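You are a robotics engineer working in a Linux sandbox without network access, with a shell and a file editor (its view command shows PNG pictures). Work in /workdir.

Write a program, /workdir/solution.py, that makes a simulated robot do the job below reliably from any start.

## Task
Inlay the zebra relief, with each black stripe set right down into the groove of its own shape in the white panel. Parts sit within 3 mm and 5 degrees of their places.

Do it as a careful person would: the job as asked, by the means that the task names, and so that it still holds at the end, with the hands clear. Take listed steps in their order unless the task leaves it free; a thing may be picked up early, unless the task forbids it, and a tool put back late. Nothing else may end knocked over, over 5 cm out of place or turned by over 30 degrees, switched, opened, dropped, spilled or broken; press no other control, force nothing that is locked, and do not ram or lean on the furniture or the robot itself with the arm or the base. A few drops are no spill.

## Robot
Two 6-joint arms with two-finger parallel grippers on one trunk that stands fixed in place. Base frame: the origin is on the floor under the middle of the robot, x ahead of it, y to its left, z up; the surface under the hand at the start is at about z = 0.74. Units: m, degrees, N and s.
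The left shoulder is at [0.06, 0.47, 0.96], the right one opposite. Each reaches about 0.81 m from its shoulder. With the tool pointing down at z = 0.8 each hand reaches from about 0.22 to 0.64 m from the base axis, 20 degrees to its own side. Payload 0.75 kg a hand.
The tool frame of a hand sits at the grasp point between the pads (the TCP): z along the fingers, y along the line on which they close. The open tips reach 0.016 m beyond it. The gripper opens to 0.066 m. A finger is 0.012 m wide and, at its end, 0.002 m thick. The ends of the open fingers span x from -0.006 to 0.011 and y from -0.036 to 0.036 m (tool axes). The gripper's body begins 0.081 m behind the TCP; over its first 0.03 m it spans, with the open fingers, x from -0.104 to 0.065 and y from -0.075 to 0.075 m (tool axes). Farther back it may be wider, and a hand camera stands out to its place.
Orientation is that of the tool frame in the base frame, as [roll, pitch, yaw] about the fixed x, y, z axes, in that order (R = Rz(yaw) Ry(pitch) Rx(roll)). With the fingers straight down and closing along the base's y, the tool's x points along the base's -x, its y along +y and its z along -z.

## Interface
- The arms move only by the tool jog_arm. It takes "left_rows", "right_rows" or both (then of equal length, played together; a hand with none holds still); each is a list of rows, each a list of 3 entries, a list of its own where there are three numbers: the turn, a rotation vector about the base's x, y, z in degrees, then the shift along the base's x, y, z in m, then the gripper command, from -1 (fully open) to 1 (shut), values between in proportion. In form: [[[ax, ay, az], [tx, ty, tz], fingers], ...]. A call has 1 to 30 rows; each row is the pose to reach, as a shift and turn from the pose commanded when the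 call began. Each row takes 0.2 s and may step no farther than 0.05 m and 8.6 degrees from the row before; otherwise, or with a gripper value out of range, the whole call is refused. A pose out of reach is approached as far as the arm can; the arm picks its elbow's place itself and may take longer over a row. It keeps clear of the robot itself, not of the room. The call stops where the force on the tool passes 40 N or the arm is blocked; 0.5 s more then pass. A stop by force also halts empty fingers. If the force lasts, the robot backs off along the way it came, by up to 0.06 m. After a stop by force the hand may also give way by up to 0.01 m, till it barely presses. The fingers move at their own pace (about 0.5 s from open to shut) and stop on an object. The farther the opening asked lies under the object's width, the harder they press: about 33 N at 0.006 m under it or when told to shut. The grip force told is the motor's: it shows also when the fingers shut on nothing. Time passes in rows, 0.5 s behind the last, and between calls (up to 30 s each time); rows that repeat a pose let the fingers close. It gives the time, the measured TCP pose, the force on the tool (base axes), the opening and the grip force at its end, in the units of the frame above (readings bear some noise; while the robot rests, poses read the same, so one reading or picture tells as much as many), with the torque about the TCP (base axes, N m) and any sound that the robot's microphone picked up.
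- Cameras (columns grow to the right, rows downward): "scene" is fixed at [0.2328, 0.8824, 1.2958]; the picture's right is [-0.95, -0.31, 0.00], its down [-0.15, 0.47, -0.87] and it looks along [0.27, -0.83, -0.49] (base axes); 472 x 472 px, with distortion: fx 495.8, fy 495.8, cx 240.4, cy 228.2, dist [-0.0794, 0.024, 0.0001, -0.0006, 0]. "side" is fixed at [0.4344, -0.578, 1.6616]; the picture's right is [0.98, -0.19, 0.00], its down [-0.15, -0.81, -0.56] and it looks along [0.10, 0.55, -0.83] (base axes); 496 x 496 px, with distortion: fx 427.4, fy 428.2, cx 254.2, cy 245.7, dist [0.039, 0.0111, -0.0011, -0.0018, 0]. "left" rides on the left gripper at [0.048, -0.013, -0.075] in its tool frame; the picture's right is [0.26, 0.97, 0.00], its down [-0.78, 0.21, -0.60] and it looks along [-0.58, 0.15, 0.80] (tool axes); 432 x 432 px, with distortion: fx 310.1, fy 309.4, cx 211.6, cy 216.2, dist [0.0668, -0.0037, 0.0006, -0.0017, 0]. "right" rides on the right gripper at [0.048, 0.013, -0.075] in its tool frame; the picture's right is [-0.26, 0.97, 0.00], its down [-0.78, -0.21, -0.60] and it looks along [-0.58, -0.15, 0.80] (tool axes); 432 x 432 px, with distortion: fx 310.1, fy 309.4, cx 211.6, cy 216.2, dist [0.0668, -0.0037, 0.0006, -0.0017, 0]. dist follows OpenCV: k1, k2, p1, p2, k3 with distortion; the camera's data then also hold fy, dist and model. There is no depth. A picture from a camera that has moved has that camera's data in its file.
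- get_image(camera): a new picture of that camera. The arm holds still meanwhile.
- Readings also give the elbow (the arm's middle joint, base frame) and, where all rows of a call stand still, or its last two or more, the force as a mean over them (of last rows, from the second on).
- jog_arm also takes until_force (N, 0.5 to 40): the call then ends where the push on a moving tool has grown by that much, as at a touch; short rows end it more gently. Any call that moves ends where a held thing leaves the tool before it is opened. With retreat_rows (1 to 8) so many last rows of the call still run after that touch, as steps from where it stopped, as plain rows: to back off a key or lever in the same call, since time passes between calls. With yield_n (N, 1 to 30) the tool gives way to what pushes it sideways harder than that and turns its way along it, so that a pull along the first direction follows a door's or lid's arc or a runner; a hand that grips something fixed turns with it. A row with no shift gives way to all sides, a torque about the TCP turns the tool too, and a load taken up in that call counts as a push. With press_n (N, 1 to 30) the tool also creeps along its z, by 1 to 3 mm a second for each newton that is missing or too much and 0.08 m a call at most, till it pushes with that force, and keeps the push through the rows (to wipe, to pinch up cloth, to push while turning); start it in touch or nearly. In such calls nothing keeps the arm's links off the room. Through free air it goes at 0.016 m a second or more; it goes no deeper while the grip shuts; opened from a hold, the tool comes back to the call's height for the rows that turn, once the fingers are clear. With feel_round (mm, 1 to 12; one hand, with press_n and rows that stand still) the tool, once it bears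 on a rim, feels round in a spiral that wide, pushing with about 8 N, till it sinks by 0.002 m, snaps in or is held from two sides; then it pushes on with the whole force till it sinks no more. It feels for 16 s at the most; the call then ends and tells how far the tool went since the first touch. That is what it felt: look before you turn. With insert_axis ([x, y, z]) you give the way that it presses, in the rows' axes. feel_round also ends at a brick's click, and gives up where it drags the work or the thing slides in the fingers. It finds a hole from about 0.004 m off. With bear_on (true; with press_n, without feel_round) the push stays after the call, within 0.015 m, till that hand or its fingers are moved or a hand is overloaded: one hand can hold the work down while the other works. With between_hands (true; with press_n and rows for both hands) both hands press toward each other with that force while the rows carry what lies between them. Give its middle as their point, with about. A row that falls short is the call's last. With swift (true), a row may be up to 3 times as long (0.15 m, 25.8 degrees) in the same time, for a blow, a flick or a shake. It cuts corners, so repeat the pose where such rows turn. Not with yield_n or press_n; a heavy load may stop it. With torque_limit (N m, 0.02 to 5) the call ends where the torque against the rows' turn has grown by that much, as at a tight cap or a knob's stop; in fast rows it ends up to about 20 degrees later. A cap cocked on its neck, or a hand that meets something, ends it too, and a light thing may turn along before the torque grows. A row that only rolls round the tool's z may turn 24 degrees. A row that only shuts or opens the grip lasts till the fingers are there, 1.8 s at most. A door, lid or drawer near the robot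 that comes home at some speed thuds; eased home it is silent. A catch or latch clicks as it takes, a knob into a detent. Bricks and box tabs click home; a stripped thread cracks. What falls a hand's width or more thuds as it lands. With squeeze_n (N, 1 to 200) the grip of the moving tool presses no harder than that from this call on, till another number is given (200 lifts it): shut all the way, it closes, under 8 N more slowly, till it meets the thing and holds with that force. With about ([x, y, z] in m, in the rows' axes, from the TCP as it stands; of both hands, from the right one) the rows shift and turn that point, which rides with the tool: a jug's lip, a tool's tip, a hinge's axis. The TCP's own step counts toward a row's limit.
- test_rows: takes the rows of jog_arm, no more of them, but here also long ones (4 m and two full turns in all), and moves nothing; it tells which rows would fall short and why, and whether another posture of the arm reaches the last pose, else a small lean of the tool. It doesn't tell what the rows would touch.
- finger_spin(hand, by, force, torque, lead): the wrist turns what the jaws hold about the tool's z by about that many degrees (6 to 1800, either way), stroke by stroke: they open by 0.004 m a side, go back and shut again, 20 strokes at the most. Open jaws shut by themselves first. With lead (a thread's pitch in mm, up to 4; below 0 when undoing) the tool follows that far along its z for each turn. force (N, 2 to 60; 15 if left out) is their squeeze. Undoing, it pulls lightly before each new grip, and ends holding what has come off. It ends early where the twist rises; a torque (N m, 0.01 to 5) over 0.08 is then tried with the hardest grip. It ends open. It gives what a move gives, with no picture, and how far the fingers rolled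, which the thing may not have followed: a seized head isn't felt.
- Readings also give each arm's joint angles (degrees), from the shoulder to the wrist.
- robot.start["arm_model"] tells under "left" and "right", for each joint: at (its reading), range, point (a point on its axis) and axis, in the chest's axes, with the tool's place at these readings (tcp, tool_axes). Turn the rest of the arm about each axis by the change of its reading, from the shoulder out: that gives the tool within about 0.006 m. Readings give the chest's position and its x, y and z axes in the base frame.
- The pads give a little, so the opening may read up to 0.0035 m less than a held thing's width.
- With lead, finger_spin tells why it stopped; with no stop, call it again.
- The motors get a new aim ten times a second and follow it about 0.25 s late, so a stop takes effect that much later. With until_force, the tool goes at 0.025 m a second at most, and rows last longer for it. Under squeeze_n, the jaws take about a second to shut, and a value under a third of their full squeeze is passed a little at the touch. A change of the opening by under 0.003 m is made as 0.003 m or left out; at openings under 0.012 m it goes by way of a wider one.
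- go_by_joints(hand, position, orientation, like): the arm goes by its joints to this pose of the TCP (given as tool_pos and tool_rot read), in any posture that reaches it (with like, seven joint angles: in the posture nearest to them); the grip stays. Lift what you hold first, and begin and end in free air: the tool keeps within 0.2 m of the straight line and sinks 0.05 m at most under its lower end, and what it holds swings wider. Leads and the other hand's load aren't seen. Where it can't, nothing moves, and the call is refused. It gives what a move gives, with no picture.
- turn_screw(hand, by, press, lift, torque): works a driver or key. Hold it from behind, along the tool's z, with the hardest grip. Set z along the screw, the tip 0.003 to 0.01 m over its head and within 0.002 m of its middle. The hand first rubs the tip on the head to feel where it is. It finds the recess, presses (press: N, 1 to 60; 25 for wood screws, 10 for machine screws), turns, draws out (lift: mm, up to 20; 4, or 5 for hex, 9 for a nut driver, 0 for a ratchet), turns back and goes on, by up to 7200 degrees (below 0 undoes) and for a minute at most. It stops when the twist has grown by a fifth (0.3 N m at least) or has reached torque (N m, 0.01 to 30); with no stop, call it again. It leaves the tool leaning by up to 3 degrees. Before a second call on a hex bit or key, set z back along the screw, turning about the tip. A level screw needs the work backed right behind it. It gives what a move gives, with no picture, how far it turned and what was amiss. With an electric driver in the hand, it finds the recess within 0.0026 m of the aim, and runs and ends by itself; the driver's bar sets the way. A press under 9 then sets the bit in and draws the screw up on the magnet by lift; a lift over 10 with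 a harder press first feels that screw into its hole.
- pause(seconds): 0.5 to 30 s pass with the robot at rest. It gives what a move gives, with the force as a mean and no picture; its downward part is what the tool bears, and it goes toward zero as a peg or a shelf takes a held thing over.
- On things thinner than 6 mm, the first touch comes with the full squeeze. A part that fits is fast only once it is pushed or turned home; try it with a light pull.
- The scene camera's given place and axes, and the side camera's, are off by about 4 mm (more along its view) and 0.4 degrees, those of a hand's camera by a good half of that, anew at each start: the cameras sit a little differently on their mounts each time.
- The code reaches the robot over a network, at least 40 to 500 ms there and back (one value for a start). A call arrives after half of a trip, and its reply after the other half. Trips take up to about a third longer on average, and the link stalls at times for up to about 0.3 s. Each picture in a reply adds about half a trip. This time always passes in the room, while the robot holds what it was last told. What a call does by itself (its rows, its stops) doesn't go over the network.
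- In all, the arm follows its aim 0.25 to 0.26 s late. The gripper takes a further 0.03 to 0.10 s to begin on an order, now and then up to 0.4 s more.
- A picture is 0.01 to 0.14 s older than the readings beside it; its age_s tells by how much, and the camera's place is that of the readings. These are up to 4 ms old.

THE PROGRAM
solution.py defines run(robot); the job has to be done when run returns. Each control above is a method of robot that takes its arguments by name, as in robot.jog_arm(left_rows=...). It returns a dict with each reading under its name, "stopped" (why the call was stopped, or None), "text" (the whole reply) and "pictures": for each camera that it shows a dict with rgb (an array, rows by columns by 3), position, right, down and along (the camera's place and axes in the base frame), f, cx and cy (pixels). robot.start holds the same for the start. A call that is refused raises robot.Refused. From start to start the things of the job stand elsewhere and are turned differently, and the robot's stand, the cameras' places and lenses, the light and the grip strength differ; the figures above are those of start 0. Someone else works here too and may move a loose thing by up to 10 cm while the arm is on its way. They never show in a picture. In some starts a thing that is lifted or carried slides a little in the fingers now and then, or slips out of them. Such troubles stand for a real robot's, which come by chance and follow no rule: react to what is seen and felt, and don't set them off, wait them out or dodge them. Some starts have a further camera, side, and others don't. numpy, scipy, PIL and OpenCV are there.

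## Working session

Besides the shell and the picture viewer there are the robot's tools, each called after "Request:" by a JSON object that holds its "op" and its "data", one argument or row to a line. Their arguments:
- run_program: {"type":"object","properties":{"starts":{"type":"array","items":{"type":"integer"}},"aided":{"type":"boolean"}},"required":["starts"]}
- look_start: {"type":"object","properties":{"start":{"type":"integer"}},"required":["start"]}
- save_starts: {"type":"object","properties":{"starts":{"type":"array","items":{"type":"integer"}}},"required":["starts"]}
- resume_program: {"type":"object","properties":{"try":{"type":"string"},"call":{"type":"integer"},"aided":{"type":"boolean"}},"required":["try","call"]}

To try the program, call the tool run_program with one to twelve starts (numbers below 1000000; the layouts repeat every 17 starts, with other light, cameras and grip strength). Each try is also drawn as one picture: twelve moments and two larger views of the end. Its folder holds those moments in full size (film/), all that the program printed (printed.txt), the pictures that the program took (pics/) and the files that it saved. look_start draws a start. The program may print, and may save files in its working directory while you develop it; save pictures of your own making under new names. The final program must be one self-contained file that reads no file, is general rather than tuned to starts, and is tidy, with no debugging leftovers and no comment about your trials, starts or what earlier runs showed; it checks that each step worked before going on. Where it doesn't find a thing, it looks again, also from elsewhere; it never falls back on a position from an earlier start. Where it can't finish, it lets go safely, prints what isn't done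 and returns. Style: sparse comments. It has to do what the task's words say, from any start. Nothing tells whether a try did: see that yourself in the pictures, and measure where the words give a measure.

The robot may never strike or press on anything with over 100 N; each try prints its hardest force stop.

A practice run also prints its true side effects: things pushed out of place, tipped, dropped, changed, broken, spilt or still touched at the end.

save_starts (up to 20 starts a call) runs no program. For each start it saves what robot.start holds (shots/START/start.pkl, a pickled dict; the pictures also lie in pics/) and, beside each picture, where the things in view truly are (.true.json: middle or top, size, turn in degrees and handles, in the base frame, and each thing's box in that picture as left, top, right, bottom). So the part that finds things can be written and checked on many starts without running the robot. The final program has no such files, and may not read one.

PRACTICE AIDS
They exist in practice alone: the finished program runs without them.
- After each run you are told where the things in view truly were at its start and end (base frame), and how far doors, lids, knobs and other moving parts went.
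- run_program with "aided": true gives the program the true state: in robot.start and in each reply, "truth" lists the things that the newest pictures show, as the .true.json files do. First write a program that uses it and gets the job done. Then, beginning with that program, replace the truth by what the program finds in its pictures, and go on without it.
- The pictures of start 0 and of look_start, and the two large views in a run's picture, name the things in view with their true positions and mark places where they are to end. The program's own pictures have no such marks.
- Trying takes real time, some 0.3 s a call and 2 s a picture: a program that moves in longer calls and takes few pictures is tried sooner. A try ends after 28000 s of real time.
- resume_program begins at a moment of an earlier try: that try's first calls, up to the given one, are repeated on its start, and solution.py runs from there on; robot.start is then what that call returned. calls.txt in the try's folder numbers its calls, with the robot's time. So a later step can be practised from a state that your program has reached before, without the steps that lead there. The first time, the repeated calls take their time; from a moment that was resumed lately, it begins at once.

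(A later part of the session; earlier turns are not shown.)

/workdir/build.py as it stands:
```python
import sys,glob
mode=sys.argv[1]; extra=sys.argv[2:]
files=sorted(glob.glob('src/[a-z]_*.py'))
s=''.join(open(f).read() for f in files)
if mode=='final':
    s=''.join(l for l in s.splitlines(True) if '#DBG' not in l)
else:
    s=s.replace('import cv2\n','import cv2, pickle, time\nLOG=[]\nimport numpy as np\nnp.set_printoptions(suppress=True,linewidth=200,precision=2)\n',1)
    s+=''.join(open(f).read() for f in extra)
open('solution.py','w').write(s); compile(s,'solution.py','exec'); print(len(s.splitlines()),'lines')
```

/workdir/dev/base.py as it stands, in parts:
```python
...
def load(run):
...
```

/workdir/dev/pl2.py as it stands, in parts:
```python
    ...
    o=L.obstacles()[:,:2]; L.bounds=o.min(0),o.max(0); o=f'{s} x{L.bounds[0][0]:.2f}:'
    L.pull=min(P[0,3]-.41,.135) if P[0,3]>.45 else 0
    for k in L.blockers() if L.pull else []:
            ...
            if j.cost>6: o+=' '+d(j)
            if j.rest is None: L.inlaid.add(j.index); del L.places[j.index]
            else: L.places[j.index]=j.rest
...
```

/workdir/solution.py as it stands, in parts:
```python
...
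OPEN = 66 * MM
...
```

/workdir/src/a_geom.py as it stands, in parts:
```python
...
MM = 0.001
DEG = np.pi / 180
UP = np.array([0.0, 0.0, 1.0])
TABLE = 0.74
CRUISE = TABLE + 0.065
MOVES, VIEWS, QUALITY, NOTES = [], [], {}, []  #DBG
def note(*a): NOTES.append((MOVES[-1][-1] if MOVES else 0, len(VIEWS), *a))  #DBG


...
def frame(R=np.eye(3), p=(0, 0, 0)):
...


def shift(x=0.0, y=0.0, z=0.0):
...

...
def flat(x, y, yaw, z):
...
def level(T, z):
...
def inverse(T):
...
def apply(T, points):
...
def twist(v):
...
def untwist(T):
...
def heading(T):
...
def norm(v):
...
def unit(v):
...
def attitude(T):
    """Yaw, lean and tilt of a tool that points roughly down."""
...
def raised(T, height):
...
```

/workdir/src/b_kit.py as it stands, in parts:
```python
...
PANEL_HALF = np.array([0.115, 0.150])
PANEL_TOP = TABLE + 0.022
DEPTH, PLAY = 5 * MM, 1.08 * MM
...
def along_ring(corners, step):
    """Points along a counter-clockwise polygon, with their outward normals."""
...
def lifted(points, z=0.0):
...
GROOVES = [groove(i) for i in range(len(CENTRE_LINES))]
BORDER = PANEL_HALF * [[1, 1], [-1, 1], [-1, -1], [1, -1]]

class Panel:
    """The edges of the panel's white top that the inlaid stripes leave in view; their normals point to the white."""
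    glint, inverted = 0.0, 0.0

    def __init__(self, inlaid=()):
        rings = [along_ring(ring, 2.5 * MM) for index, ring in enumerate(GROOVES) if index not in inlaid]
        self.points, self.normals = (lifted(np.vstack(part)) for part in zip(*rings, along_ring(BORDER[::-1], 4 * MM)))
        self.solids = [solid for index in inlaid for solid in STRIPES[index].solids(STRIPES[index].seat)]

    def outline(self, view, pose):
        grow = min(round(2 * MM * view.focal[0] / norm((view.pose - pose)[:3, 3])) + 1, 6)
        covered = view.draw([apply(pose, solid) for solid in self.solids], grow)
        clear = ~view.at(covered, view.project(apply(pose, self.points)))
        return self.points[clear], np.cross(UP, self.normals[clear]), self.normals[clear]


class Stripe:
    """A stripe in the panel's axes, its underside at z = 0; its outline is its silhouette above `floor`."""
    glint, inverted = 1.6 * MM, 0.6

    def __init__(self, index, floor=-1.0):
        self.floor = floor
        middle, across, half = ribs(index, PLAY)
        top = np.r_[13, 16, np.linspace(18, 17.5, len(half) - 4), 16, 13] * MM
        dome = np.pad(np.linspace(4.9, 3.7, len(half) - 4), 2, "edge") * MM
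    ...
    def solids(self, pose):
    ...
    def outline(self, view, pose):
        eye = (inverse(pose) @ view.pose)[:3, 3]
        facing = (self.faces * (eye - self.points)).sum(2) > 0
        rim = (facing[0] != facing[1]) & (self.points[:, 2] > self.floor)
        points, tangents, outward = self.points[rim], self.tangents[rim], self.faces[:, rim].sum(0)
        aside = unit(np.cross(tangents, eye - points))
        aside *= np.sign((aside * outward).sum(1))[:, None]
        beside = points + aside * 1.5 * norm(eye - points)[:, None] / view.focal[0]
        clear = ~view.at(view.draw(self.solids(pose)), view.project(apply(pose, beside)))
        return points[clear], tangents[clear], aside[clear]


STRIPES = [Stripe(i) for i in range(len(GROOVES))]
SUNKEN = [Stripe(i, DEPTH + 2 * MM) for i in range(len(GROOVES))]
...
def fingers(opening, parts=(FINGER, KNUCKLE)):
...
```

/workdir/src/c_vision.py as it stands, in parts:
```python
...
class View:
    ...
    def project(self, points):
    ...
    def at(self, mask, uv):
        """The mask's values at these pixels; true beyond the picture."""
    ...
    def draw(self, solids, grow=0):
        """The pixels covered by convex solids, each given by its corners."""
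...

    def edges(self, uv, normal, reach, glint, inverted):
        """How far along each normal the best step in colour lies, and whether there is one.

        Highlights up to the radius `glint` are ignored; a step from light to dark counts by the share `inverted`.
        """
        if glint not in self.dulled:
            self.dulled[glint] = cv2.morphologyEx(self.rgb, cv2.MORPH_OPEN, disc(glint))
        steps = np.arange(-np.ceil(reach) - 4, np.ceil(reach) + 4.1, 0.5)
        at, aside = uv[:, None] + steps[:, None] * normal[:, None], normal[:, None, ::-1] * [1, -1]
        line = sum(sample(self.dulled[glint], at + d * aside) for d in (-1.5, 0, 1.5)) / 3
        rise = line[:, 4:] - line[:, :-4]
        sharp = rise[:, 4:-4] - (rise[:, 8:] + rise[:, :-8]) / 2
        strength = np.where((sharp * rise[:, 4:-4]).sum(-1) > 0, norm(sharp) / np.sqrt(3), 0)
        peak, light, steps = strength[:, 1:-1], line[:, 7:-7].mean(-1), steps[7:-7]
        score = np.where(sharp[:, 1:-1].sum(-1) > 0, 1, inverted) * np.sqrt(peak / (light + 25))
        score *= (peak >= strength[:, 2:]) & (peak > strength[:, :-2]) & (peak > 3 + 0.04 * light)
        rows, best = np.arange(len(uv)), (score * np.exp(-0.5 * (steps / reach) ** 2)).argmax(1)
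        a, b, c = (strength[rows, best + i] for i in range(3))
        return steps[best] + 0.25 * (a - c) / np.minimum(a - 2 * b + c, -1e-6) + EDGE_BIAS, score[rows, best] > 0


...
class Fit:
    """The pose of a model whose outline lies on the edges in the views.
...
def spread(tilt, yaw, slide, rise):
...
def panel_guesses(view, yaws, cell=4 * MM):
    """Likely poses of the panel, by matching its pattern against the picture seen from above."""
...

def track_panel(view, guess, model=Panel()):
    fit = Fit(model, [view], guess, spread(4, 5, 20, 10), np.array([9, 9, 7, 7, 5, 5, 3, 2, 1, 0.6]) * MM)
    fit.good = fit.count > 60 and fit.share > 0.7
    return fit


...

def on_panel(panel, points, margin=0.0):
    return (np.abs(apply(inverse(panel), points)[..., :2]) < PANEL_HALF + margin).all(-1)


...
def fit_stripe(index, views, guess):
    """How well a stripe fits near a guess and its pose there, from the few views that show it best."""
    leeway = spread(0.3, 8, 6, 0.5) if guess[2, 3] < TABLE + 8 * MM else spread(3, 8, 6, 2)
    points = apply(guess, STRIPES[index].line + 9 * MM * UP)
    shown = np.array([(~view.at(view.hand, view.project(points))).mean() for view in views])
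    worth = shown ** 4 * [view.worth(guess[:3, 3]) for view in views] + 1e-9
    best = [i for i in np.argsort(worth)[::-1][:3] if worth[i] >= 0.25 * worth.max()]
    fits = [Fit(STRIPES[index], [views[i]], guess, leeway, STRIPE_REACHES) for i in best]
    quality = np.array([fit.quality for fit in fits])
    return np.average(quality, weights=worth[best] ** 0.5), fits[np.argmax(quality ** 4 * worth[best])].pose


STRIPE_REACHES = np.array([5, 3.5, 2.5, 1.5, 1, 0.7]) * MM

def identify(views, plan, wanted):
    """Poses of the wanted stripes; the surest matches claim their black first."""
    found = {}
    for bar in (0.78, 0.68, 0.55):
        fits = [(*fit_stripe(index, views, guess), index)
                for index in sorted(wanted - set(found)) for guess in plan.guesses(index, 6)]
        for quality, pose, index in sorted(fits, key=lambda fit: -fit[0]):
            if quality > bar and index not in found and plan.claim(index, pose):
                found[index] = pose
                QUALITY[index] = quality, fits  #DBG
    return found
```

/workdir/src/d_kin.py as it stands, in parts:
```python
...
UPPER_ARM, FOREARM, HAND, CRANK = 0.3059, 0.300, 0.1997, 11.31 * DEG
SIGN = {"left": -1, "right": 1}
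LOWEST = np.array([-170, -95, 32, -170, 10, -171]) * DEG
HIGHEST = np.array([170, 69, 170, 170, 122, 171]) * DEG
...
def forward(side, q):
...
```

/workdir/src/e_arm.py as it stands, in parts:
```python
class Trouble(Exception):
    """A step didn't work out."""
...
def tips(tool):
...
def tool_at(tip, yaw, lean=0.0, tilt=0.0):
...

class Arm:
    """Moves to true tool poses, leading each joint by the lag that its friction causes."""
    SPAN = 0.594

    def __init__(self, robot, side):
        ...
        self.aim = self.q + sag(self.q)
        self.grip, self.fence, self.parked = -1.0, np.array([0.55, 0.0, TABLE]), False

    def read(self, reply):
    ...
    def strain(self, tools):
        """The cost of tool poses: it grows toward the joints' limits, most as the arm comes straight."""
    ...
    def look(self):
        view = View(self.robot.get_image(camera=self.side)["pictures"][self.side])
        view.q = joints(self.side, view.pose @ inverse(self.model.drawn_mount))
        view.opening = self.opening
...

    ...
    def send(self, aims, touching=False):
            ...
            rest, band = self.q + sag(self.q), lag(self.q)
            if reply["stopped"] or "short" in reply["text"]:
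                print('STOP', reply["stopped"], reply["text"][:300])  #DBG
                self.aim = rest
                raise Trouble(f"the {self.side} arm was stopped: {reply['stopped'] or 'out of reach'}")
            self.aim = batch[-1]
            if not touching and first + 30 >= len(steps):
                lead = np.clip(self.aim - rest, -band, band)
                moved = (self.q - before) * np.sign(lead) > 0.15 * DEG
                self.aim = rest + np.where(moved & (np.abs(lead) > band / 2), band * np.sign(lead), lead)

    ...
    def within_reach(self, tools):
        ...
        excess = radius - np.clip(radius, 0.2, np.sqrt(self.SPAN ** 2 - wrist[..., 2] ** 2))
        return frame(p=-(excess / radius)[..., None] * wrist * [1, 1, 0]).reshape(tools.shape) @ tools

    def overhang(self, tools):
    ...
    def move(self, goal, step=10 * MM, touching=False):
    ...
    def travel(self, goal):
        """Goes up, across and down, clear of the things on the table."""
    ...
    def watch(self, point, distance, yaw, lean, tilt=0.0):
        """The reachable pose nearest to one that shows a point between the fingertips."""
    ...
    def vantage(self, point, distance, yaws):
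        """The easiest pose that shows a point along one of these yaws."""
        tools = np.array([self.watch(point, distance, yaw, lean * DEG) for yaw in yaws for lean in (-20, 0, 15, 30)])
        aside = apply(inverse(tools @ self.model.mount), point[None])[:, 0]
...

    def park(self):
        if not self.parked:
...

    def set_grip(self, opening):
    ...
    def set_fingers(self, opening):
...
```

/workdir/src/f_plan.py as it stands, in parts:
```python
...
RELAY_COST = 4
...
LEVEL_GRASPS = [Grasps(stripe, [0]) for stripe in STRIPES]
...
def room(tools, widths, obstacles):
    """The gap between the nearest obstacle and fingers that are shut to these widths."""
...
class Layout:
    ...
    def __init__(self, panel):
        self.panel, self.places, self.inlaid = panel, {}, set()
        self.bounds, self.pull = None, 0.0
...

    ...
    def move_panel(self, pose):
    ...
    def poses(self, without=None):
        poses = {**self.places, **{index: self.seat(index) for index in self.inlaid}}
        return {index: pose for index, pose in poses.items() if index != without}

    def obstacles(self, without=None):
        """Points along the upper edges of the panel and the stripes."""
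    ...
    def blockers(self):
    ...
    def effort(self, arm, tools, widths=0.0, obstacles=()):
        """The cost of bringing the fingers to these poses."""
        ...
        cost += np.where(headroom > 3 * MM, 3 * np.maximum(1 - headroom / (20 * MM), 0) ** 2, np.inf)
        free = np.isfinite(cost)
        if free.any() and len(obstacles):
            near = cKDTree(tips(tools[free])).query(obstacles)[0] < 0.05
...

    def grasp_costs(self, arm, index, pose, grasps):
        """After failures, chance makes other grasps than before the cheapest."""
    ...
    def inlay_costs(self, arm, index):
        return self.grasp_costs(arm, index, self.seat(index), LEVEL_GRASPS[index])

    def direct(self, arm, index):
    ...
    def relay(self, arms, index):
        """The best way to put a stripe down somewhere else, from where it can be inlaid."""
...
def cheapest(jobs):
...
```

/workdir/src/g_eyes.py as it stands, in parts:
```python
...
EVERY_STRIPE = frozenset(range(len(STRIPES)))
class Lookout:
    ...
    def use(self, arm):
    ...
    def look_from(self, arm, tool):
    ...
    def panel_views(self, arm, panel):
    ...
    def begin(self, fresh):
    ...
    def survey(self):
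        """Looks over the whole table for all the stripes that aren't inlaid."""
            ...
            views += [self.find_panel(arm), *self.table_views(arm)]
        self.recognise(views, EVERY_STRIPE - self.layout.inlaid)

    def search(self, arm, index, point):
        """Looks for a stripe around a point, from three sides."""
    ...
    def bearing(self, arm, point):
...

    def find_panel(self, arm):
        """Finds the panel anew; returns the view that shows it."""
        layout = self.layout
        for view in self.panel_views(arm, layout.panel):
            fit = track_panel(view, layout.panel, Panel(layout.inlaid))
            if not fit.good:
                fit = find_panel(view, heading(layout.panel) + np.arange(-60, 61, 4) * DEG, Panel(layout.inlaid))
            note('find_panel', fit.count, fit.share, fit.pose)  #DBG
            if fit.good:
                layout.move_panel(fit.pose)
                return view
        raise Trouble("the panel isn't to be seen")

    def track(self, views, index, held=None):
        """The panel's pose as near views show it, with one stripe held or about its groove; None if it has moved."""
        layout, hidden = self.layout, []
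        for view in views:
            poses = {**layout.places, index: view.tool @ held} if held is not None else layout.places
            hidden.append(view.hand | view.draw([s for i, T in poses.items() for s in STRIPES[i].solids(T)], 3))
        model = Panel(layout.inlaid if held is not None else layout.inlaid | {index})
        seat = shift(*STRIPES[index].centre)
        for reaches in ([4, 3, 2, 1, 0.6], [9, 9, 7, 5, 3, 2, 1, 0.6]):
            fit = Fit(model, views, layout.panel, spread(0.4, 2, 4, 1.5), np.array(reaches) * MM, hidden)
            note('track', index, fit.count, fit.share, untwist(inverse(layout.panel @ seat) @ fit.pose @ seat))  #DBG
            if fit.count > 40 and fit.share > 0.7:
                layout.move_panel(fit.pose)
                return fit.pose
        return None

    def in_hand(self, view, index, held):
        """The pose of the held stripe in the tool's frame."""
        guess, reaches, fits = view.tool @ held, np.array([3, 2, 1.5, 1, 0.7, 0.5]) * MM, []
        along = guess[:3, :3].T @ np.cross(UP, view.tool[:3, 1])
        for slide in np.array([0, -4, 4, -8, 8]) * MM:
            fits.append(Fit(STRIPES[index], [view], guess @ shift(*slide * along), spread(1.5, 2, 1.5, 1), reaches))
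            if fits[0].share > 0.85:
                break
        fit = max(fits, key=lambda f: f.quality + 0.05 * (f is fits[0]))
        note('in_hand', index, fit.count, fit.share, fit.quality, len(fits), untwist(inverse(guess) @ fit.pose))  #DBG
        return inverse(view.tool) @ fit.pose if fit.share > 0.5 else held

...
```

View /workdir/view/t.png

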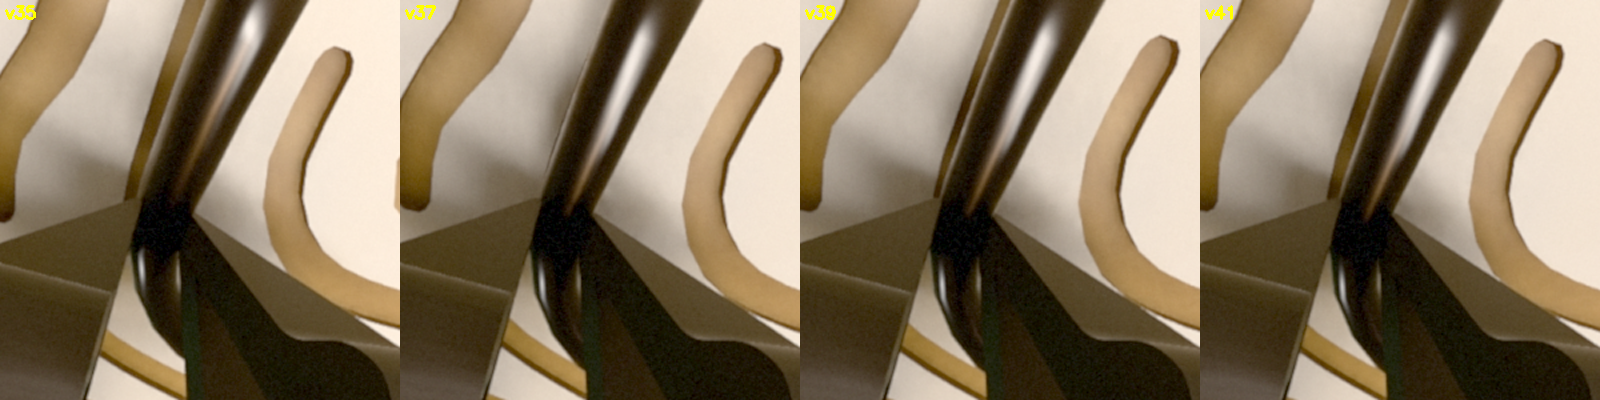

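```bash
cd /workdir && python - <<'E'
def sub(f,*pairs):
    s=open(f).read()
    for a,b in zip(pairs[::2],pairs[1::2]):
        assert s.count(a)==1,(f,a,s.count(a)); s=s.replace(a,b)
    open(f,'w').write(s)
def cut(f,a,b):
    s=open(f).read(); i=s.index(a); return s[i:s.index(b,i)] if b else s[i:]
f='src/b_kit.py'
sub(f,cut(f,"class Panel:","class Stripe:"),'''class Panel:
    """The edges of the panel's white top and the silhouettes of the inlaid stripes; normals point to the white."""
    glint, inverted = 0.0, 0.0

    def __init__(self, inlaid=None, without=None):
        self.inlaid = {index: pose for index, pose in (inlaid or {}).items() if index != without}
        rings = [along_ring(ring, 2.5 * MM) for index, ring in enumerate(GROOVES)
                 if index not in self.inlaid and index != without]
        self.points, self.normals = (lifted(np.vstack(part)) for part in zip(*rings, along_ring(BORDER[::-1], 4 * MM)))

    def outline(self, view, pose):
        covered = view.draw([solid for i, T in self.inlaid.items() for solid in STRIPES[i].solids(pose @ T)])
        clear = ~view.at(covered, view.project(apply(pose, self.points - MM * self.normals)))
        parts = [(self.points[clear], np.cross(UP, self.normals[clear]), self.normals[clear])]
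        for index, T in self.inlaid.items():
            points, tangents, normals = SUNKEN[index].outline(view, pose @ T, covered)
            parts.append((apply(T, points[::2]), tangents[::2] @ T[:3, :3].T, normals[::2] @ T[:3, :3].T))
        points, tangents, normals = map(np.vstack, zip(*parts))
        clear = ~view.at(covered, view.project(apply(pose, points + 2 * MM * normals)))
        return points[clear], tangents[clear], normals[clear]


''',
"    def outline(self, view, pose):\n        eye =","    def outline(self, view, pose, covered=None):\n        eye =",
"        clear = ~view.at(view.draw(self.solids(pose)), view.project(apply(pose, beside)))\n",
"        covered = view.draw(self.solids(pose)) if covered is None else covered\n        clear = ~view.at(covered, view.project(apply(pose, beside)))\n")

f='src/c_vision.py'
sub(f,cut(f,"def track_panel(","def on_panel("),'''def track_panel(view, guess, model=Panel(), leeway=spread(4, 5, 20, 10)):
    fit = Fit(model, [view], guess, leeway, np.array([9, 9, 7, 7, 5, 5, 3, 2, 1, 0.6]) * MM)
    fit.good = fit.count > 60 and fit.share > 0.7
    return fit


def find_panel(view, yaws, *how):
    return max((track_panel(view, guess, *how) for guess in panel_guesses(view, yaws)), key=lambda fit: fit.count)


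''',
"""    leeway = spread(0.3, 8, 6, 0.5) if guess[2, 3] < TABLE + 8 * MM else spread(3, 8, 6, 2)
""","""    on_table = guess[2, 3] < TABLE + 8 * MM
    model, leeway = (STRIPES[index], spread(0.3, 8, 6, 0.5)) if on_table else (SUNKEN[index], spread(3, 8, 6, 2))
""",
"Fit(STRIPES[index], [views[i]], guess, leeway","Fit(model, [views[i]], guess, leeway",
"def identify(views, plan, wanted):",'''def fit_seated(index, views, seat, hidden):
    """A stripe's pose about its groove, be it right down, on the rim or up at one end."""
    stripe = SUNKEN[index]
    chord = stripe.line[-1] - stripe.line[0]
    pitch = np.r_[np.cross(UP, chord) * DEPTH / norm(chord) ** 2, 0, 0, 0]
    starts = [seat, raised(seat, DEPTH), *(raised(seat, DEPTH / 2) @ twist(way * pitch) for way in (1, -1))]
    fits = []
    for start in starts:
        fits.append(Fit(stripe, views, start, spread(3, 3, 2, 2), STRIPE_REACHES[1:], hidden))
        if fits[0].quality > 0.8:
            break
    fit = max(fits, key=lambda fit: fit.quality)
    fit.off = off = apply(inverse(seat) @ fit.pose, stripe.line) - stripe.line
    fit.good = fit.share > 0.72 and np.abs(off[:, 2]).max() < 1.8 * MM and norm(off[:, :2]).max() < 2.2 * MM
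    return fit


def identify(views, plan, wanted):''')

f='src/e_arm.py'
sub(f,cut(f,'''            if reply["stopped"] or "short"''',"            self.aim = batch[-1]"),'''            if reply["stopped"] or "short" in reply["text"]:
                note('STOP', reply["stopped"], [l[:260] for l in reply["text"].split('\\n') if 'short' in l or 'sound' in l])  #DBG
                self.aim = rest
                if reply["stopped"] or norm((forward(self.side, rest) - forward(self.side, batch[-1]))[:3, 3]) > 0.04:
                    raise Trouble(f"the {self.side} arm was stopped: {reply['stopped'] or 'out of reach'}")
                continue
''',
"self.grip, self.fence, self.parked = -1.0, np.array([0.55, 0.0, TABLE]), False","self.grip, self.load = -1.0, None\n        self.fence, self.parked = np.array([0.55, 0.0, TABLE]), False",
'''        view = View(self.robot.get_image(camera=self.side)["pictures"][self.side])
''','''        reply = self.robot.get_image(camera=self.side)
        view = View(reply["pictures"][self.side])
        view.truth = reply.get("truth")  #DBG
''',
"""        return frame(p=-(excess / radius)[..., None] * wrist * [1, 1, 0]).reshape(tools.shape) @ tools
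""","""        tools = frame(p=-(excess / radius)[..., None] * wrist * [1, 1, 0]).reshape(tools.shape) @ tools
        return frame(p=np.maximum(crowding(tools, OPEN) + 8 * MM, 0)[..., None] * [1, 0, 0]) @ tools
""",
"class Arm:",'''def crowding(tools, opening):
    """How far the gripper reaches into the space of the robot's own base."""
    around = np.arange(0, 360, 30) * DEG
    points = np.vstack([np.c_[75 * np.cos(around), 75 * np.sin(around), np.full(12, -81)] * MM, *fingers(opening)])
    points = apply(tools, points)
    return (BASE_FRONT - points[..., 0] - 4 * np.maximum(points[..., 2] - BASE_TOP, 0)).max(-1)


class Arm:''',
cut(f,'''        tools = np.array([self.watch(point, distance, yaw, lean * DEG) for''',"    def park("),'''        tools = np.array([self.watch(point, distance, yaw, lean * DEG) for yaw in yaws for lean in (-12, 0, 12, 24)])
        cameras = tools @ self.model.mount
        seen, ray = apply(inverse(cameras), point[None])[:, 0], unit(cameras[:, :3, 3] - point)
        awkward = (norm(seen[:, :2]) / seen[:, 2] / 0.3) ** 2 + ((np.arccos(ray[:, 2]) - 25 * DEG) / (12 * DEG)) ** 2
        return tools[np.argmin(np.minimum(self.strain(tools), 99) + awkward)]

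''')
sub('src/d_kin.py','SIGN = {"left": -1, "right": 1}\n','BASE_FRONT, BASE_TOP, OPEN = 0.18, 0.86, 66 * MM\nSIGN = {"left": -1, "right": 1}\n')

f='src/f_plan.py'
sub(f,"self.panel, self.places, self.inlaid = panel, {}, set()","self.panel, self.places, self.inlaid = panel, {}, {}",
"{index: self.seat(index) for index in self.inlaid}","{index: self.panel @ pose for index, pose in self.inlaid.items()}",
"        free = np.isfinite(cost)\n","        crowded = crowding(tools, 30 * MM)\n        cost += np.where(crowded < 0, 3 * np.maximum(1 + crowded / (25 * MM), 0) ** 2, np.inf)\n        free = np.isfinite(cost)\n",
"""        return self.grasp_costs(arm, index, self.seat(index), LEVEL_GRASPS[index])
""",'''        """A hold costs more where the camera doesn't see the near end of the stripe, and with it any slide."""
        grasps = LEVEL_GRASPS[index]
        ends = apply(inverse(grasps.holds), STRIPES[index].line[[0, -1]] + 15 * MM * UP)
        seen = apply(inverse(arm.model.mount), ends)
        shown = (ends[..., 0] > 10 * MM) & (np.abs(seen[..., :2]).max(-1) < 0.65 * seen[..., 2])
        return self.grasp_costs(arm, index, self.seat(index), grasps) + 2.5 * ~shown.any(-1)
''')

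f='src/g_eyes.py'
sub(f,cut(f,"    def find_panel(self, arm):",None),'''    def find_panel(self, arm):
        """Finds the panel anew; returns the view that shows it."""
        layout = self.layout
        how = Panel(layout.inlaid), spread(0.5, 5, 20, 2)
        for view in self.panel_views(arm, layout.panel):
            fit = track_panel(view, layout.panel, *how)
            if not fit.good:
                fit = find_panel(view, heading(layout.panel) + np.arange(-60, 61, 4) * DEG, *how)
            note('find_panel', fit.count, fit.share, fit.pose)  #DBG
            if fit.good:
                layout.move_panel(fit.pose)
                return view
        raise Trouble("the panel isn't to be seen")

    def track(self, views, index, held=None):
        """The panel's pose as near views show it, with one stripe held or about its groove; None if it has moved."""
        layout = self.layout
        hidden = [view.hiding({**layout.places, index: layout.seat(index) if held is None else view.tool @ held}, 4)
                  for view in views]
        model = Panel(layout.inlaid, index if held is None else None)
        seat = shift(*STRIPES[index].centre)  #DBG
        for reaches in ([4, 3, 2, 1, 0.6], [9, 9, 7, 5, 3, 2, 1, 0.6]):
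            fit = Fit(model, views, layout.panel, spread(0.4, 2, 4, 1.5), np.array(reaches) * MM, hidden)
            note('track', index, fit.count, fit.share, untwist(inverse(layout.panel @ seat) @ fit.pose @ seat))  #DBG
            if fit.count > 25 and fit.share > 0.7:
                layout.move_panel(fit.pose)
                return fit.pose
        return None

    def in_hand(self, view, index, held):
        """The pose of the held stripe in the tool's frame."""
        guess, reaches, fits = view.tool @ held, np.array([3, 2, 1.5, 1, 0.7, 0.5]) * MM, []
        along, hidden = np.cross(UP, view.tool[:3, 1]), [view.hiding(self.layout.poses(index), 1)]
        for slide in np.array([0, -4, 4, -8, 8]) * MM:
            start = shift(*slide * along) @ guess
            fits.append(Fit(STRIPES[index], [view], guess, spread(1.5, 2, 1.5, 0.5), reaches, hidden, start))
            if fits[0].share > 0.9:
                break
        fit = max(fits, key=lambda fit: fit.quality + 0.05 * (fit is fits[0]))
        note('in_hand', index, fit.count, fit.share, fit.quality, len(fits), untwist(inverse(guess) @ fit.pose), guess, fit.pose)  #DBG
        return inverse(view.tool) @ fit.pose if fit.share > 0.5 else held

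    def judge(self, views, index, panel):
        """Fits a stripe about its groove; if it sits right down, it counts as inlaid."""
        layout = self.layout
        hidden = [view.hiding(layout.poses(index), 1) for view in views]
        fit = fit_seated(index, views, panel @ STRIPES[index].seat, hidden)
        note('seat', index, fit.count, fit.share, fit.quality, fit.off[:, 2].max(), fit.off[:, 2].min(), norm(fit.off[:, :2]).max())  #DBG
        if fit.good:
            layout.inlaid[index] = inverse(panel) @ fit.pose
        return fit

    def check_seat(self, arm, index, yaw):
        """Looks at a stripe in its groove from two sides."""
        layout = self.layout
        views = [self.look_from(arm, arm.vantage(layout.seat(index)[:3, 3], 0.17, yaw + np.array(turns) * DEG))
                 for turns in ([-15, 15], [-140, -110, -80, 80, 110, 140])]
        layout.inlaid.pop(index, None)
        panel = self.track(views, index)
        if panel is None:
            self.find_panel(arm)
            layout.places[index] = layout.seat(index)
            raise Trouble("the panel has moved")
        fit = self.judge(views, index, panel)
        if not fit.good:
            if fit.share > 0.55:
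                layout.places[index] = fit.pose
            raise Trouble(f"stripe {index} doesn't sit in its groove")

    def doubtful(self):
        """The inlaid stripes that views of the whole panel don't show right down in their grooves."""
        layout, arm, views = self.layout, self.arms[0], []
        self.find_panel(arm)
        for view in self.panel_views(arm, layout.panel):
            fit = track_panel(view, layout.panel, Panel(layout.inlaid), spread(0.5, 2, 4, 2))
            if fit.good:
                view.pose = layout.panel @ inverse(fit.pose) @ view.pose
                views.append(view)
        return [index for index in sorted(layout.inlaid) if not (views and self.judge(views, index, layout.panel).good)]
''',
"EVERY_STRIPE - self.layout.inlaid","EVERY_STRIPE - set(self.layout.inlaid)")
sub('src/c_vision.py',"    def edges(self,",'''    def hiding(self, poses, grow):
        """The pixels covered by the hand or by stripes at these poses."""
        return self.hand | self.draw([solid for i, T in poses.items() for solid in STRIPES[i].solids(T)], grow)

    def edges(self,''')
E
cat > src/h_work.py <<'E'


# ---------------------------------------------------------------- working

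GROUPS = ({0, 1, 2, 3, 4}, {5, 6, 7, 8}, {9, 10, 11, 12})  # in the leaflet's order
HOOK_GROOVE, WORK_X, LONGEST_PULL = 12, 0.41, 0.135
MOST_FAILURES = 8


class Bench(Lookout):
    def __init__(self, robot):
        super().__init__(robot)
        self.pulled = 0.0

    def sight(self, job):
        """Takes a close look at the stripe before it is grasped."""
        arm, index, layout = job.arm, job.index, self.layout
        guess = layout.places[index]
        tool = level(guess, guess[2, 3]) @ job.hold
        yaw, lean, _ = attitude(tool)
        back = -(30 * MM + 0.07 * lean) * np.array([np.cos(yaw), np.sin(yaw)])
        arm.set_grip(OPEN)
        view = self.look_from(arm, arm.within_reach(shift(*back, 58 * MM) @ tool))
        quality, pose = fit_stripe(index, [view], guess)
        note('sight', index, quality, untwist(inverse(guess) @ pose), pose)  #DBG
        if quality < 0.5:
            del layout.places[index]
            raise Trouble(f"stripe {index} isn't where it was")
        layout.places[index] = pose

    def pick(self, job):
        arm, index, layout = job.arm, job.index, self.layout
        self.sight(job)
        place = layout.places.pop(index)
        tool = level(place, max(place[2, 3], TABLE)) @ job.hold
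        gap = room(tool, job.width, layout.obstacles())
        arm.set_grip(job.width + 2 * np.clip(gap - 3 * MM, 3.5 * MM, 10 * MM))
        arm.move(raised(tool, 28 * MM), 15 * MM)
        arm.move(raised(tool, 16 * MM), 6 * MM)
        for _ in range(3):
            arm.move(tool, 6 * MM)
            miss = tips(arm.tool) - tips(tool)
            note('grasp', index, miss, gap)  #DBG
            if norm(miss[:2]) < 3 * MM and abs(miss[2]) < 1.5 * MM:
                break
            if miss[2] > 7 * MM:
                raise Trouble(f"something is in the way at stripe {index}")
        arm.set_fingers(0)
        note('shut', index, arm.opening, job.width, tips(arm.tool) - tips(tool))  #DBG
        if abs(arm.opening - job.width) > 3 * MM:
            raise Trouble(f"the fingers didn't get hold of stripe {index}")
        arm.load = shift(*(inverse(arm.tool) @ tool)[:3, 3] * [1, 0, 1]) @ inverse(job.hold)
        arm.move(raised(arm.tool, 30 * MM), 8 * MM)

    def release(self, arm):
        arm.load = None
        arm.set_fingers(arm.opening + 9 * MM)
        arm.move(raised(arm.tool, 35 * MM), 7 * MM)
        arm.set_grip(OPEN)

    def set_down(self, arm, index, rest):
        tool = rest @ inverse(arm.load)
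        arm.travel(raised(tool, 18 * MM))
        arm.move(raised(tool, -1 * MM), 4 * MM, touching=True)
        if (tips(arm.tool) - tips(tool))[2] > 1.5 * MM:
            arm.move(raised(tool, -3 * MM), 4 * MM, touching=True)
        note('set_down', index, tips(arm.tool) - tips(tool))  #DBG
        self.layout.places[index] = level(arm.tool @ arm.load, TABLE)
        self.release(arm)

    def feel_height(self, arm, index, seat):
        """Rests the held stripe on the rim of its groove, which shows whether it has slid down in the fingers."""
        chord = STRIPES[index].line[-1] - STRIPES[index].line[0]
        tool = seat @ shift(*np.cross(UP, unit(chord)) * 5 * MM + DEPTH * UP) @ inverse(arm.load)
        arm.move(raised(tool, 13 * MM), 8 * MM)
        arm.move(raised(tool, -4 * MM), 3 * MM, touching=True)
        slide = (tips(arm.tool) - tips(tool))[2]
        note('feel', tips(arm.tool) - tips(tool), arm.opening)  #DBG
        if slide > 12 * MM:
            raise Trouble(f"something is in the way at groove {index}")
        if slide > 1 * MM:
            arm.load = inverse(arm.tool) @ raised(arm.tool, -slide) @ arm.load
        arm.move(raised(arm.tool, 10 * MM), 5 * MM)

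    def tap(self, arm, tool):
        """Lowers the held stripe lightly; returns how far above its seat it came to rest."""
        arm.move(raised(tool, 14 * MM), 5 * MM)
        for height in (10.5 * MM, 9 * MM, 8 * MM):
            arm.move(raised(tool, height), 4 * MM)
            miss = tips(arm.tool) - tips(tool)
            note('hover', miss, untwist(inverse(tool) @ arm.tool)[:3])  #DBG
            if norm(miss[:2]) < 0.7 * MM:
                break
        arm.move(raised(tool, -1.5 * MM), 3 * MM, touching=True)
        miss = tips(arm.tool) - tips(tool)
        note('tap', miss, untwist(inverse(tool) @ arm.tool)[:3], arm.reply[arm.side + '_wrist_force'])  #DBG
        return miss[2]

    def seat_stripe(self, arm, index):
        """Taps the held stripe down until it goes into its groove, or else leaves it resting there."""
        layout, height = self.layout, None
        for scatter in (0.0, 0.4 * MM, 0.7 * MM):
            tool = layout.seat(index) @ inverse(arm.load)
            views = [self.look_from(arm, raised(tool, 42 * MM) @ shift(y=-18 * MM * SIGN[arm.side]))]
            if self.track(views, index, arm.load) is None:
                self.find_panel(arm)
                height = None
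                continue
            self.feel_height(arm, index, layout.seat(index))
            arm.move(raised(layout.seat(index) @ inverse(arm.load), 25 * MM))
            views = [arm.look()]
            arm.load = self.in_hand(views[-1], index, arm.load)
            panel = self.track(views, index, arm.load)
            seat = (layout.panel if panel is None else panel) @ STRIPES[index].seat
            for _ in range(3):
                height = self.tap(arm, shift(*layout.chance.normal(0, scatter, 2)) @ seat @ inverse(arm.load))
                if height < 1.8 * MM:
                    return
                if height > 6.8 * MM:
                    break
        if height is None or height > 6.8 * MM:
            raise Trouble(f"stripe {index} doesn't go into its groove")

    def perform(self, job):
        self.pick(job)
        if job.rest is not None:
            return self.set_down(job.arm, job.index, job.rest)
        self.seat_stripe(job.arm, job.index)
        self.release(job.arm)
        self.check_seat(job.arm, job.index, attitude(job.arm.tool)[0])

    def attempt(self, arm, index, step, *arguments):
        """Takes a step with a stripe; after trouble, frees the hand and finds the stripe again."""
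        layout = self.layout
        try:
            return step(*arguments)
        except Trouble as trouble:
            print(f"Trying again: {trouble}.")
            note('trouble', index, str(trouble))  #DBG
            layout.failures[index] += 1
        point = tips(arm.tool)
        for _ in range(3):
            try:
                self.free_hand(arm, index)
                if index not in layout.poses():
                    self.search(arm, index, point)
                return
            except Trouble as trouble:
                print(f"Trying again: {trouble}.")
                note('trouble', index, str(trouble))  #DBG
        if arm.load is not None:
            raise Trouble(f"there is no place to put stripe {index} down")

    def free_hand(self, arm, index):
        layout = self.layout
        if arm.load is not None:
            arm.set_fingers(0)
        if arm.load is not None and arm.opening > 6 * MM:
            rests, costs = layout.rests(index)
            costs += layout.effort(arm, rests @ inverse(arm.load)) + 5 * norm(rests[:, :3, 3] - tips(arm.tool))
            self.set_down(arm, index, rests[np.argmin(costs + layout.chance.random(len(costs)))])
        elif tips(arm.tool)[2] < CRUISE - 15 * MM:
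            self.release(arm)
        arm.load = None
        arm.set_grip(OPEN)

    def do(self, job):
        note('job', job.index, job.arm.side, job.cost, attitude(job.hold), job.rest, job.hold)  #DBG
        self.attempt(job.arm, job.index, self.perform, job)

    def easiest(self, paths):
        """The arm and the path, of those given, that cost least."""
        costs = np.array([self.layout.effort(arm, paths).sum(1) for arm in self.arms])
        costs += [(attitude(path[0])[1] / (20 * DEG)) ** 2 for path in paths]
        arm, path = np.unravel_index(costs.argmin(), costs.shape)
        return self.arms[arm], paths[path]

    def shove(self, tip, way, yaws, opening):
        """Lowers the fingertips to a point given in the panel's frame and moves them along a way."""
        layout = self.layout
        start, before = apply(layout.panel, tip[None])[0], layout.panel
        arm, path = self.easiest(np.array([[tool_at(start + share * way, heading(before) + yaw, lean * DEG)
                                            for share in (0, 1)] for yaw in yaws for lean in range(-18, 19, 6)]))
        self.find_panel(arm)
        first, last = layout.panel @ inverse(before) @ path
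        arm.set_grip(opening)
        arm.travel(raised(first, 30 * MM))
        arm.move(raised(first, 14 * MM), 6 * MM)
        arm.move(raised(first, 10 * MM), 6 * MM)
        arm.move(first, 4 * MM, touching=True)
        note('shove0', tips(arm.tool) - tips(first), arm.reply[arm.side + '_wrist_force'])  #DBG
        before = layout.panel
        arm.move(last, 6 * MM, touching=True)
        note('shove1', tips(arm.tool) - tips(last), arm.reply[arm.side + '_wrist_force'])  #DBG
        arm.move(shift(*-unit(way) * 3 * MM) @ raised(arm.tool, 10 * MM), 5 * MM)
        layout.move_panel(shift(*way - unit(way) * 8 * MM) @ before)
        arm.travel(raised(arm.tool, 50 * MM))
        arm.set_grip(OPEN)
        self.find_panel(arm)
        self.pulled += (before - layout.panel)[0, 3]

    def draw_near(self):
        """Pulls the panel toward the robot, fingertips in its nearest groove, until all grooves are within reach."""
        layout = self.layout
        for _ in range(3):
            layout.pull = min(layout.panel[0, 3] - WORK_X, LONGEST_PULL - self.pulled)
            if layout.pull < 45 * MM or HOOK_GROOVE in layout.inlaid:
                break
            for _ in range(8):
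                if layout.blockers():
                    self.do(layout.relay(self.arms, layout.blockers()[0]))
            line = STRIPES[HOOK_GROOVE].line + STRIPES[HOOK_GROOVE].centre
            hook = line[np.abs(line[:, 1]).argmin()] - (DEPTH + 1 * MM) * UP
            self.shove(hook, np.array([-layout.pull - 4 * MM, 0, 0]), (-np.pi / 2, np.pi / 2), 0)
        layout.pull = 0.0

    def push_back(self):
        for _ in range(3):
            if self.pulled > 20 * MM:
                edge = np.array([-PANEL_HALF[0] - 16 * MM, 0, TABLE + 11 * MM - PANEL_TOP])
                self.shove(edge, np.array([self.pulled + 8 * MM, 0, 0]), (0, np.pi), OPEN)

    def next_job(self, todo):
        layout = self.layout
        jobs = [layout.direct(arm, index) for index in todo for arm in self.arms]
        job = min(jobs, key=lambda job: job.cost + job.arm.parked)
        return job if job.cost < 1.5 * RELAY_COST else cheapest([layout.job(self.arms, index) for index in todo])

    def inlay_group(self, group):
        layout = self.layout
        for _ in range(30):
            todo = {index for index in group - set(layout.inlaid) if layout.failures[index] < MOST_FAILURES}
            if todo - set(layout.places):
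                self.survey()
                layout.failures.update(3 * list(todo - set(layout.places)))
            job = self.next_job(todo & set(layout.places)) if todo & set(layout.places) else None
            if job and np.isfinite(job.cost):
                self.do(job)
            elif not todo - set(layout.places):
                break

    def work(self):
        self.begin(False)
        layout = self.layout
        self.draw_near()
        for _ in range(3):
            for group in GROUPS:
                self.inlay_group(group)
            before = set(layout.inlaid)
            for index in self.doubtful():
                arm = min(self.arms, key=lambda arm: layout.inlay_costs(arm, index).min())
                self.attempt(arm, index, self.check_seat, arm, index, self.bearing(arm, layout.seat(index)[:3, 3]))
            if before == set(layout.inlaid):
                break
        self.push_back()


def run(robot):
    bench = Bench(robot)
    try:
        bench.work()
        bench.use(None)
    except Trouble as trouble:
        print(f"Stopped: {trouble}.")
    except Exception: import traceback; traceback.print_exc(file=__import__('sys').stdout)  #DBG
    print("Not inlaid:", sorted(EVERY_STRIPE - set(bench.layout.inlaid)))
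    for v in VIEWS: v.rgb = v.rgb.astype(np.uint8); v.dulled = {}  #DBG
    pickle.dump((bench.layout and bench.layout.panel, [v.__dict__ for v in VIEWS], NOTES, MOVES), open('log.pkl', 'wb'))  #DBG
E
cat > dev/st1.py <<'E'
from base import *
P,V,N,M=load('013_start0'); P=flat(.421,.043,1.3*DEG,PANEL_TOP); inl={}
for t,v,k,*a in N:
    if k=='seat':
        i=a[0]; views=V[v-2:v]; t0=time.time()
        f=Fit(Panel(inl,i),views,P,spread(.4,2,4,1.5),np.array([4,3,2,1,.6])*MM,[w.hiding({i:P@STRIPES[i].seat},4) for w in views]); P=level(f.pose,PANEL_TOP); t1=time.time()
        g=fit_seated(i,views,f.pose@STRIPES[i].seat,[w.hiding({j:P@T for j,T in inl.items()},1) for w in views]); inl[i]=inverse(f.pose)@g.pose
        print(i,f.count,round(f.share,2),round(t1-t0,2),'|',g.count,round(g.share,2),round(g.quality,2),(g.off[:,2].min()/MM).round(1),(g.off[:,2].max()/MM).round(1),(norm(g.off[:,:2]).max()/MM).round(1),g.good)
for v,G in ((V[104],P),(V[105],shift(.125)@P),(V[105],shift(.1)@P)):
    how=Panel(inl),spread(.5,5,20,2); t0=time.time()
    f=track_panel(v,G,*how); print(f.count,f.share,f.pose[:3,3]/MM,heading(f.pose)/DEG,time.time()-t0)
    f=find_panel(v,np.arange(-60,61,4)*DEG,*how); print(' ',f.count,f.share,f.pose[:3,3]/MM,heading(f.pose)/DEG,time.time()-t0)
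E
python dev/st1.py; sed -i 's/L.inlaid.add(j.index)/L.inlaid[j.index]=STRIPES[j.index].seat/; s/P\[0,3\]>.45/P[0,3]>.455/' dev/pl2.py;  export OMP_NUM_THREADS=1; (python dev/pl2.py 0 1 2 3 4 5 6 7 8 &  python dev/pl2.py 9 10 11 12 13 14 15 16; wait)
```

```text
1 1069 0.99 0.05 | 127 0.96 0.83 -0.0 0.2 0.8 True
0 1236 1.0 0.05 | 70 0.95 0.88 -0.1 0.2 0.6 True
3 1062 0.98 0.06 | 152 0.94 0.83 -0.4 -0.2 0.8 True
4 509 1.0 0.05 | 171 1.0 0.92 -0.2 0.2 0.7 True
2 548 0.98 0.06 | 105 0.95 0.86 -0.3 -0.2 0.6 True
7 775 1.0 0.08 | 77 0.99 0.87 -0.0 0.2 0.9 True
8 855 0.99 0.09 | 142 1.0 0.93 -0.1 0.1 0.6 True
5 357 0.99 0.08 | 104 1.0 0.93 -0.4 0.2 0.6 True
6 392 0.98 0.09 | 83 0.94 0.87 -0.2 0.2 0.5 True
10 622 0.98 0.1 | 115 0.99 0.89 -0.3 0.2 0.6 True
9 784 0.96 0.11 | 96 0.91 0.75 -0.9 0.5 0.5 True
12 414 0.97 0.11 | 66 0.96 0.85 3.8 6.2 2.5 False
11 226 0.88 0.11 | 105 0.93 0.84 -0.4 0.3 0.7 True
523 0.9561243144424132 [422.12  40.1  761.78] 1.348475035033383 0.13913655281066895
  523 0.9561243144424132 [422.12  40.1  761.78] 1.3480567645936423 0.7866842746734619
520 0.9792843691148776 [536.22  37.73 761.78] 1.6199690184244002 0.14335417747497559
  520 0.9792843691148776 [536.22  37.73 761.78] 1.6195541681695351 0.8196473121643066
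217 0.4165067178502879 [529.13  36.99 762.7 ] 1.4575365453041549 0.13201689720153809
  520 0.9792843691148776 [536.22  37.73 761.78] 1.6195541681695351 0.7688183784484863
9 x0.31: B7l4->(0.37,0.23) 3l7/-24 2r12->(0.35,-0.17) 2l6/36 4
0 x0.29: B7l4->(0.35,0.25) 2r11->(0.33,-0.17) 6r7/36->(0.57,-0.37) 11r13/36t8->(0.55,-0.23) 4
10 x0.32: 2r11->(0.36,-0.16) 1
11 x0.26: B8l7->(0.30,0.35) 2r6->(0.30,-0.11) 5r6/-30 1
1 x0.25: 4r8/36 5r8->(0.31,-0.11) 2
2 x0.33: B7l4->(0.39,0.25) 2r13->(0.37,-0.17) 2l7/36 6r8t8->(0.59,-0.31) 2
12 x0.34: 2r9->(0.40,-0.10) 5r8/36 11r8/36->(0.52,-0.18) 3
13 x0.26: B4r14->(0.30,-0.15) B7l4->(0.34,0.25) 2r9->(0.30,-0.17) 1
14 x0.32: B10l8/30->(0.60,0.30) 2r14/30->(0.36,-0.16) 2l6/30 1
3 x0.27: 2r10->(0.31,-0.18) 6r6t-8->(0.55,-0.24) 11r9/42->(0.55,-0.24) 3
4 x0.19: 4l8/-24 5r8->(0.31,-0.11) 8l13/-24t-8->(0.29,0.33) 3
15 x0.28: B7l4->(0.32,0.28) 2r7->(0.32,-0.12) 5r6/30 6r11/36t8->(0.60,-0.22) 4
5 x0.30: B10l7/-24->(0.38,0.38) 2r11->(0.34,-0.16) 11r7/-30 3
16 x0.31: B10l7->(0.33,0.40) 0l6 2r17/24t-8->(0.35,-0.16) 11r6/30 4
6 x0.30: B10l6->(0.48,0.25) 3l7->(0.58,0.35) 2r13t8->(0.34,-0.17) 3
7 x0.33: 2r15/42 1
8 x0.28: B7l4->(0.32,0.24) 2r10->(0.32,-0.16) 11r6/-24 4
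```

```bash
cd /workdir && python build.py dbg
```

```text
1384 lines
```

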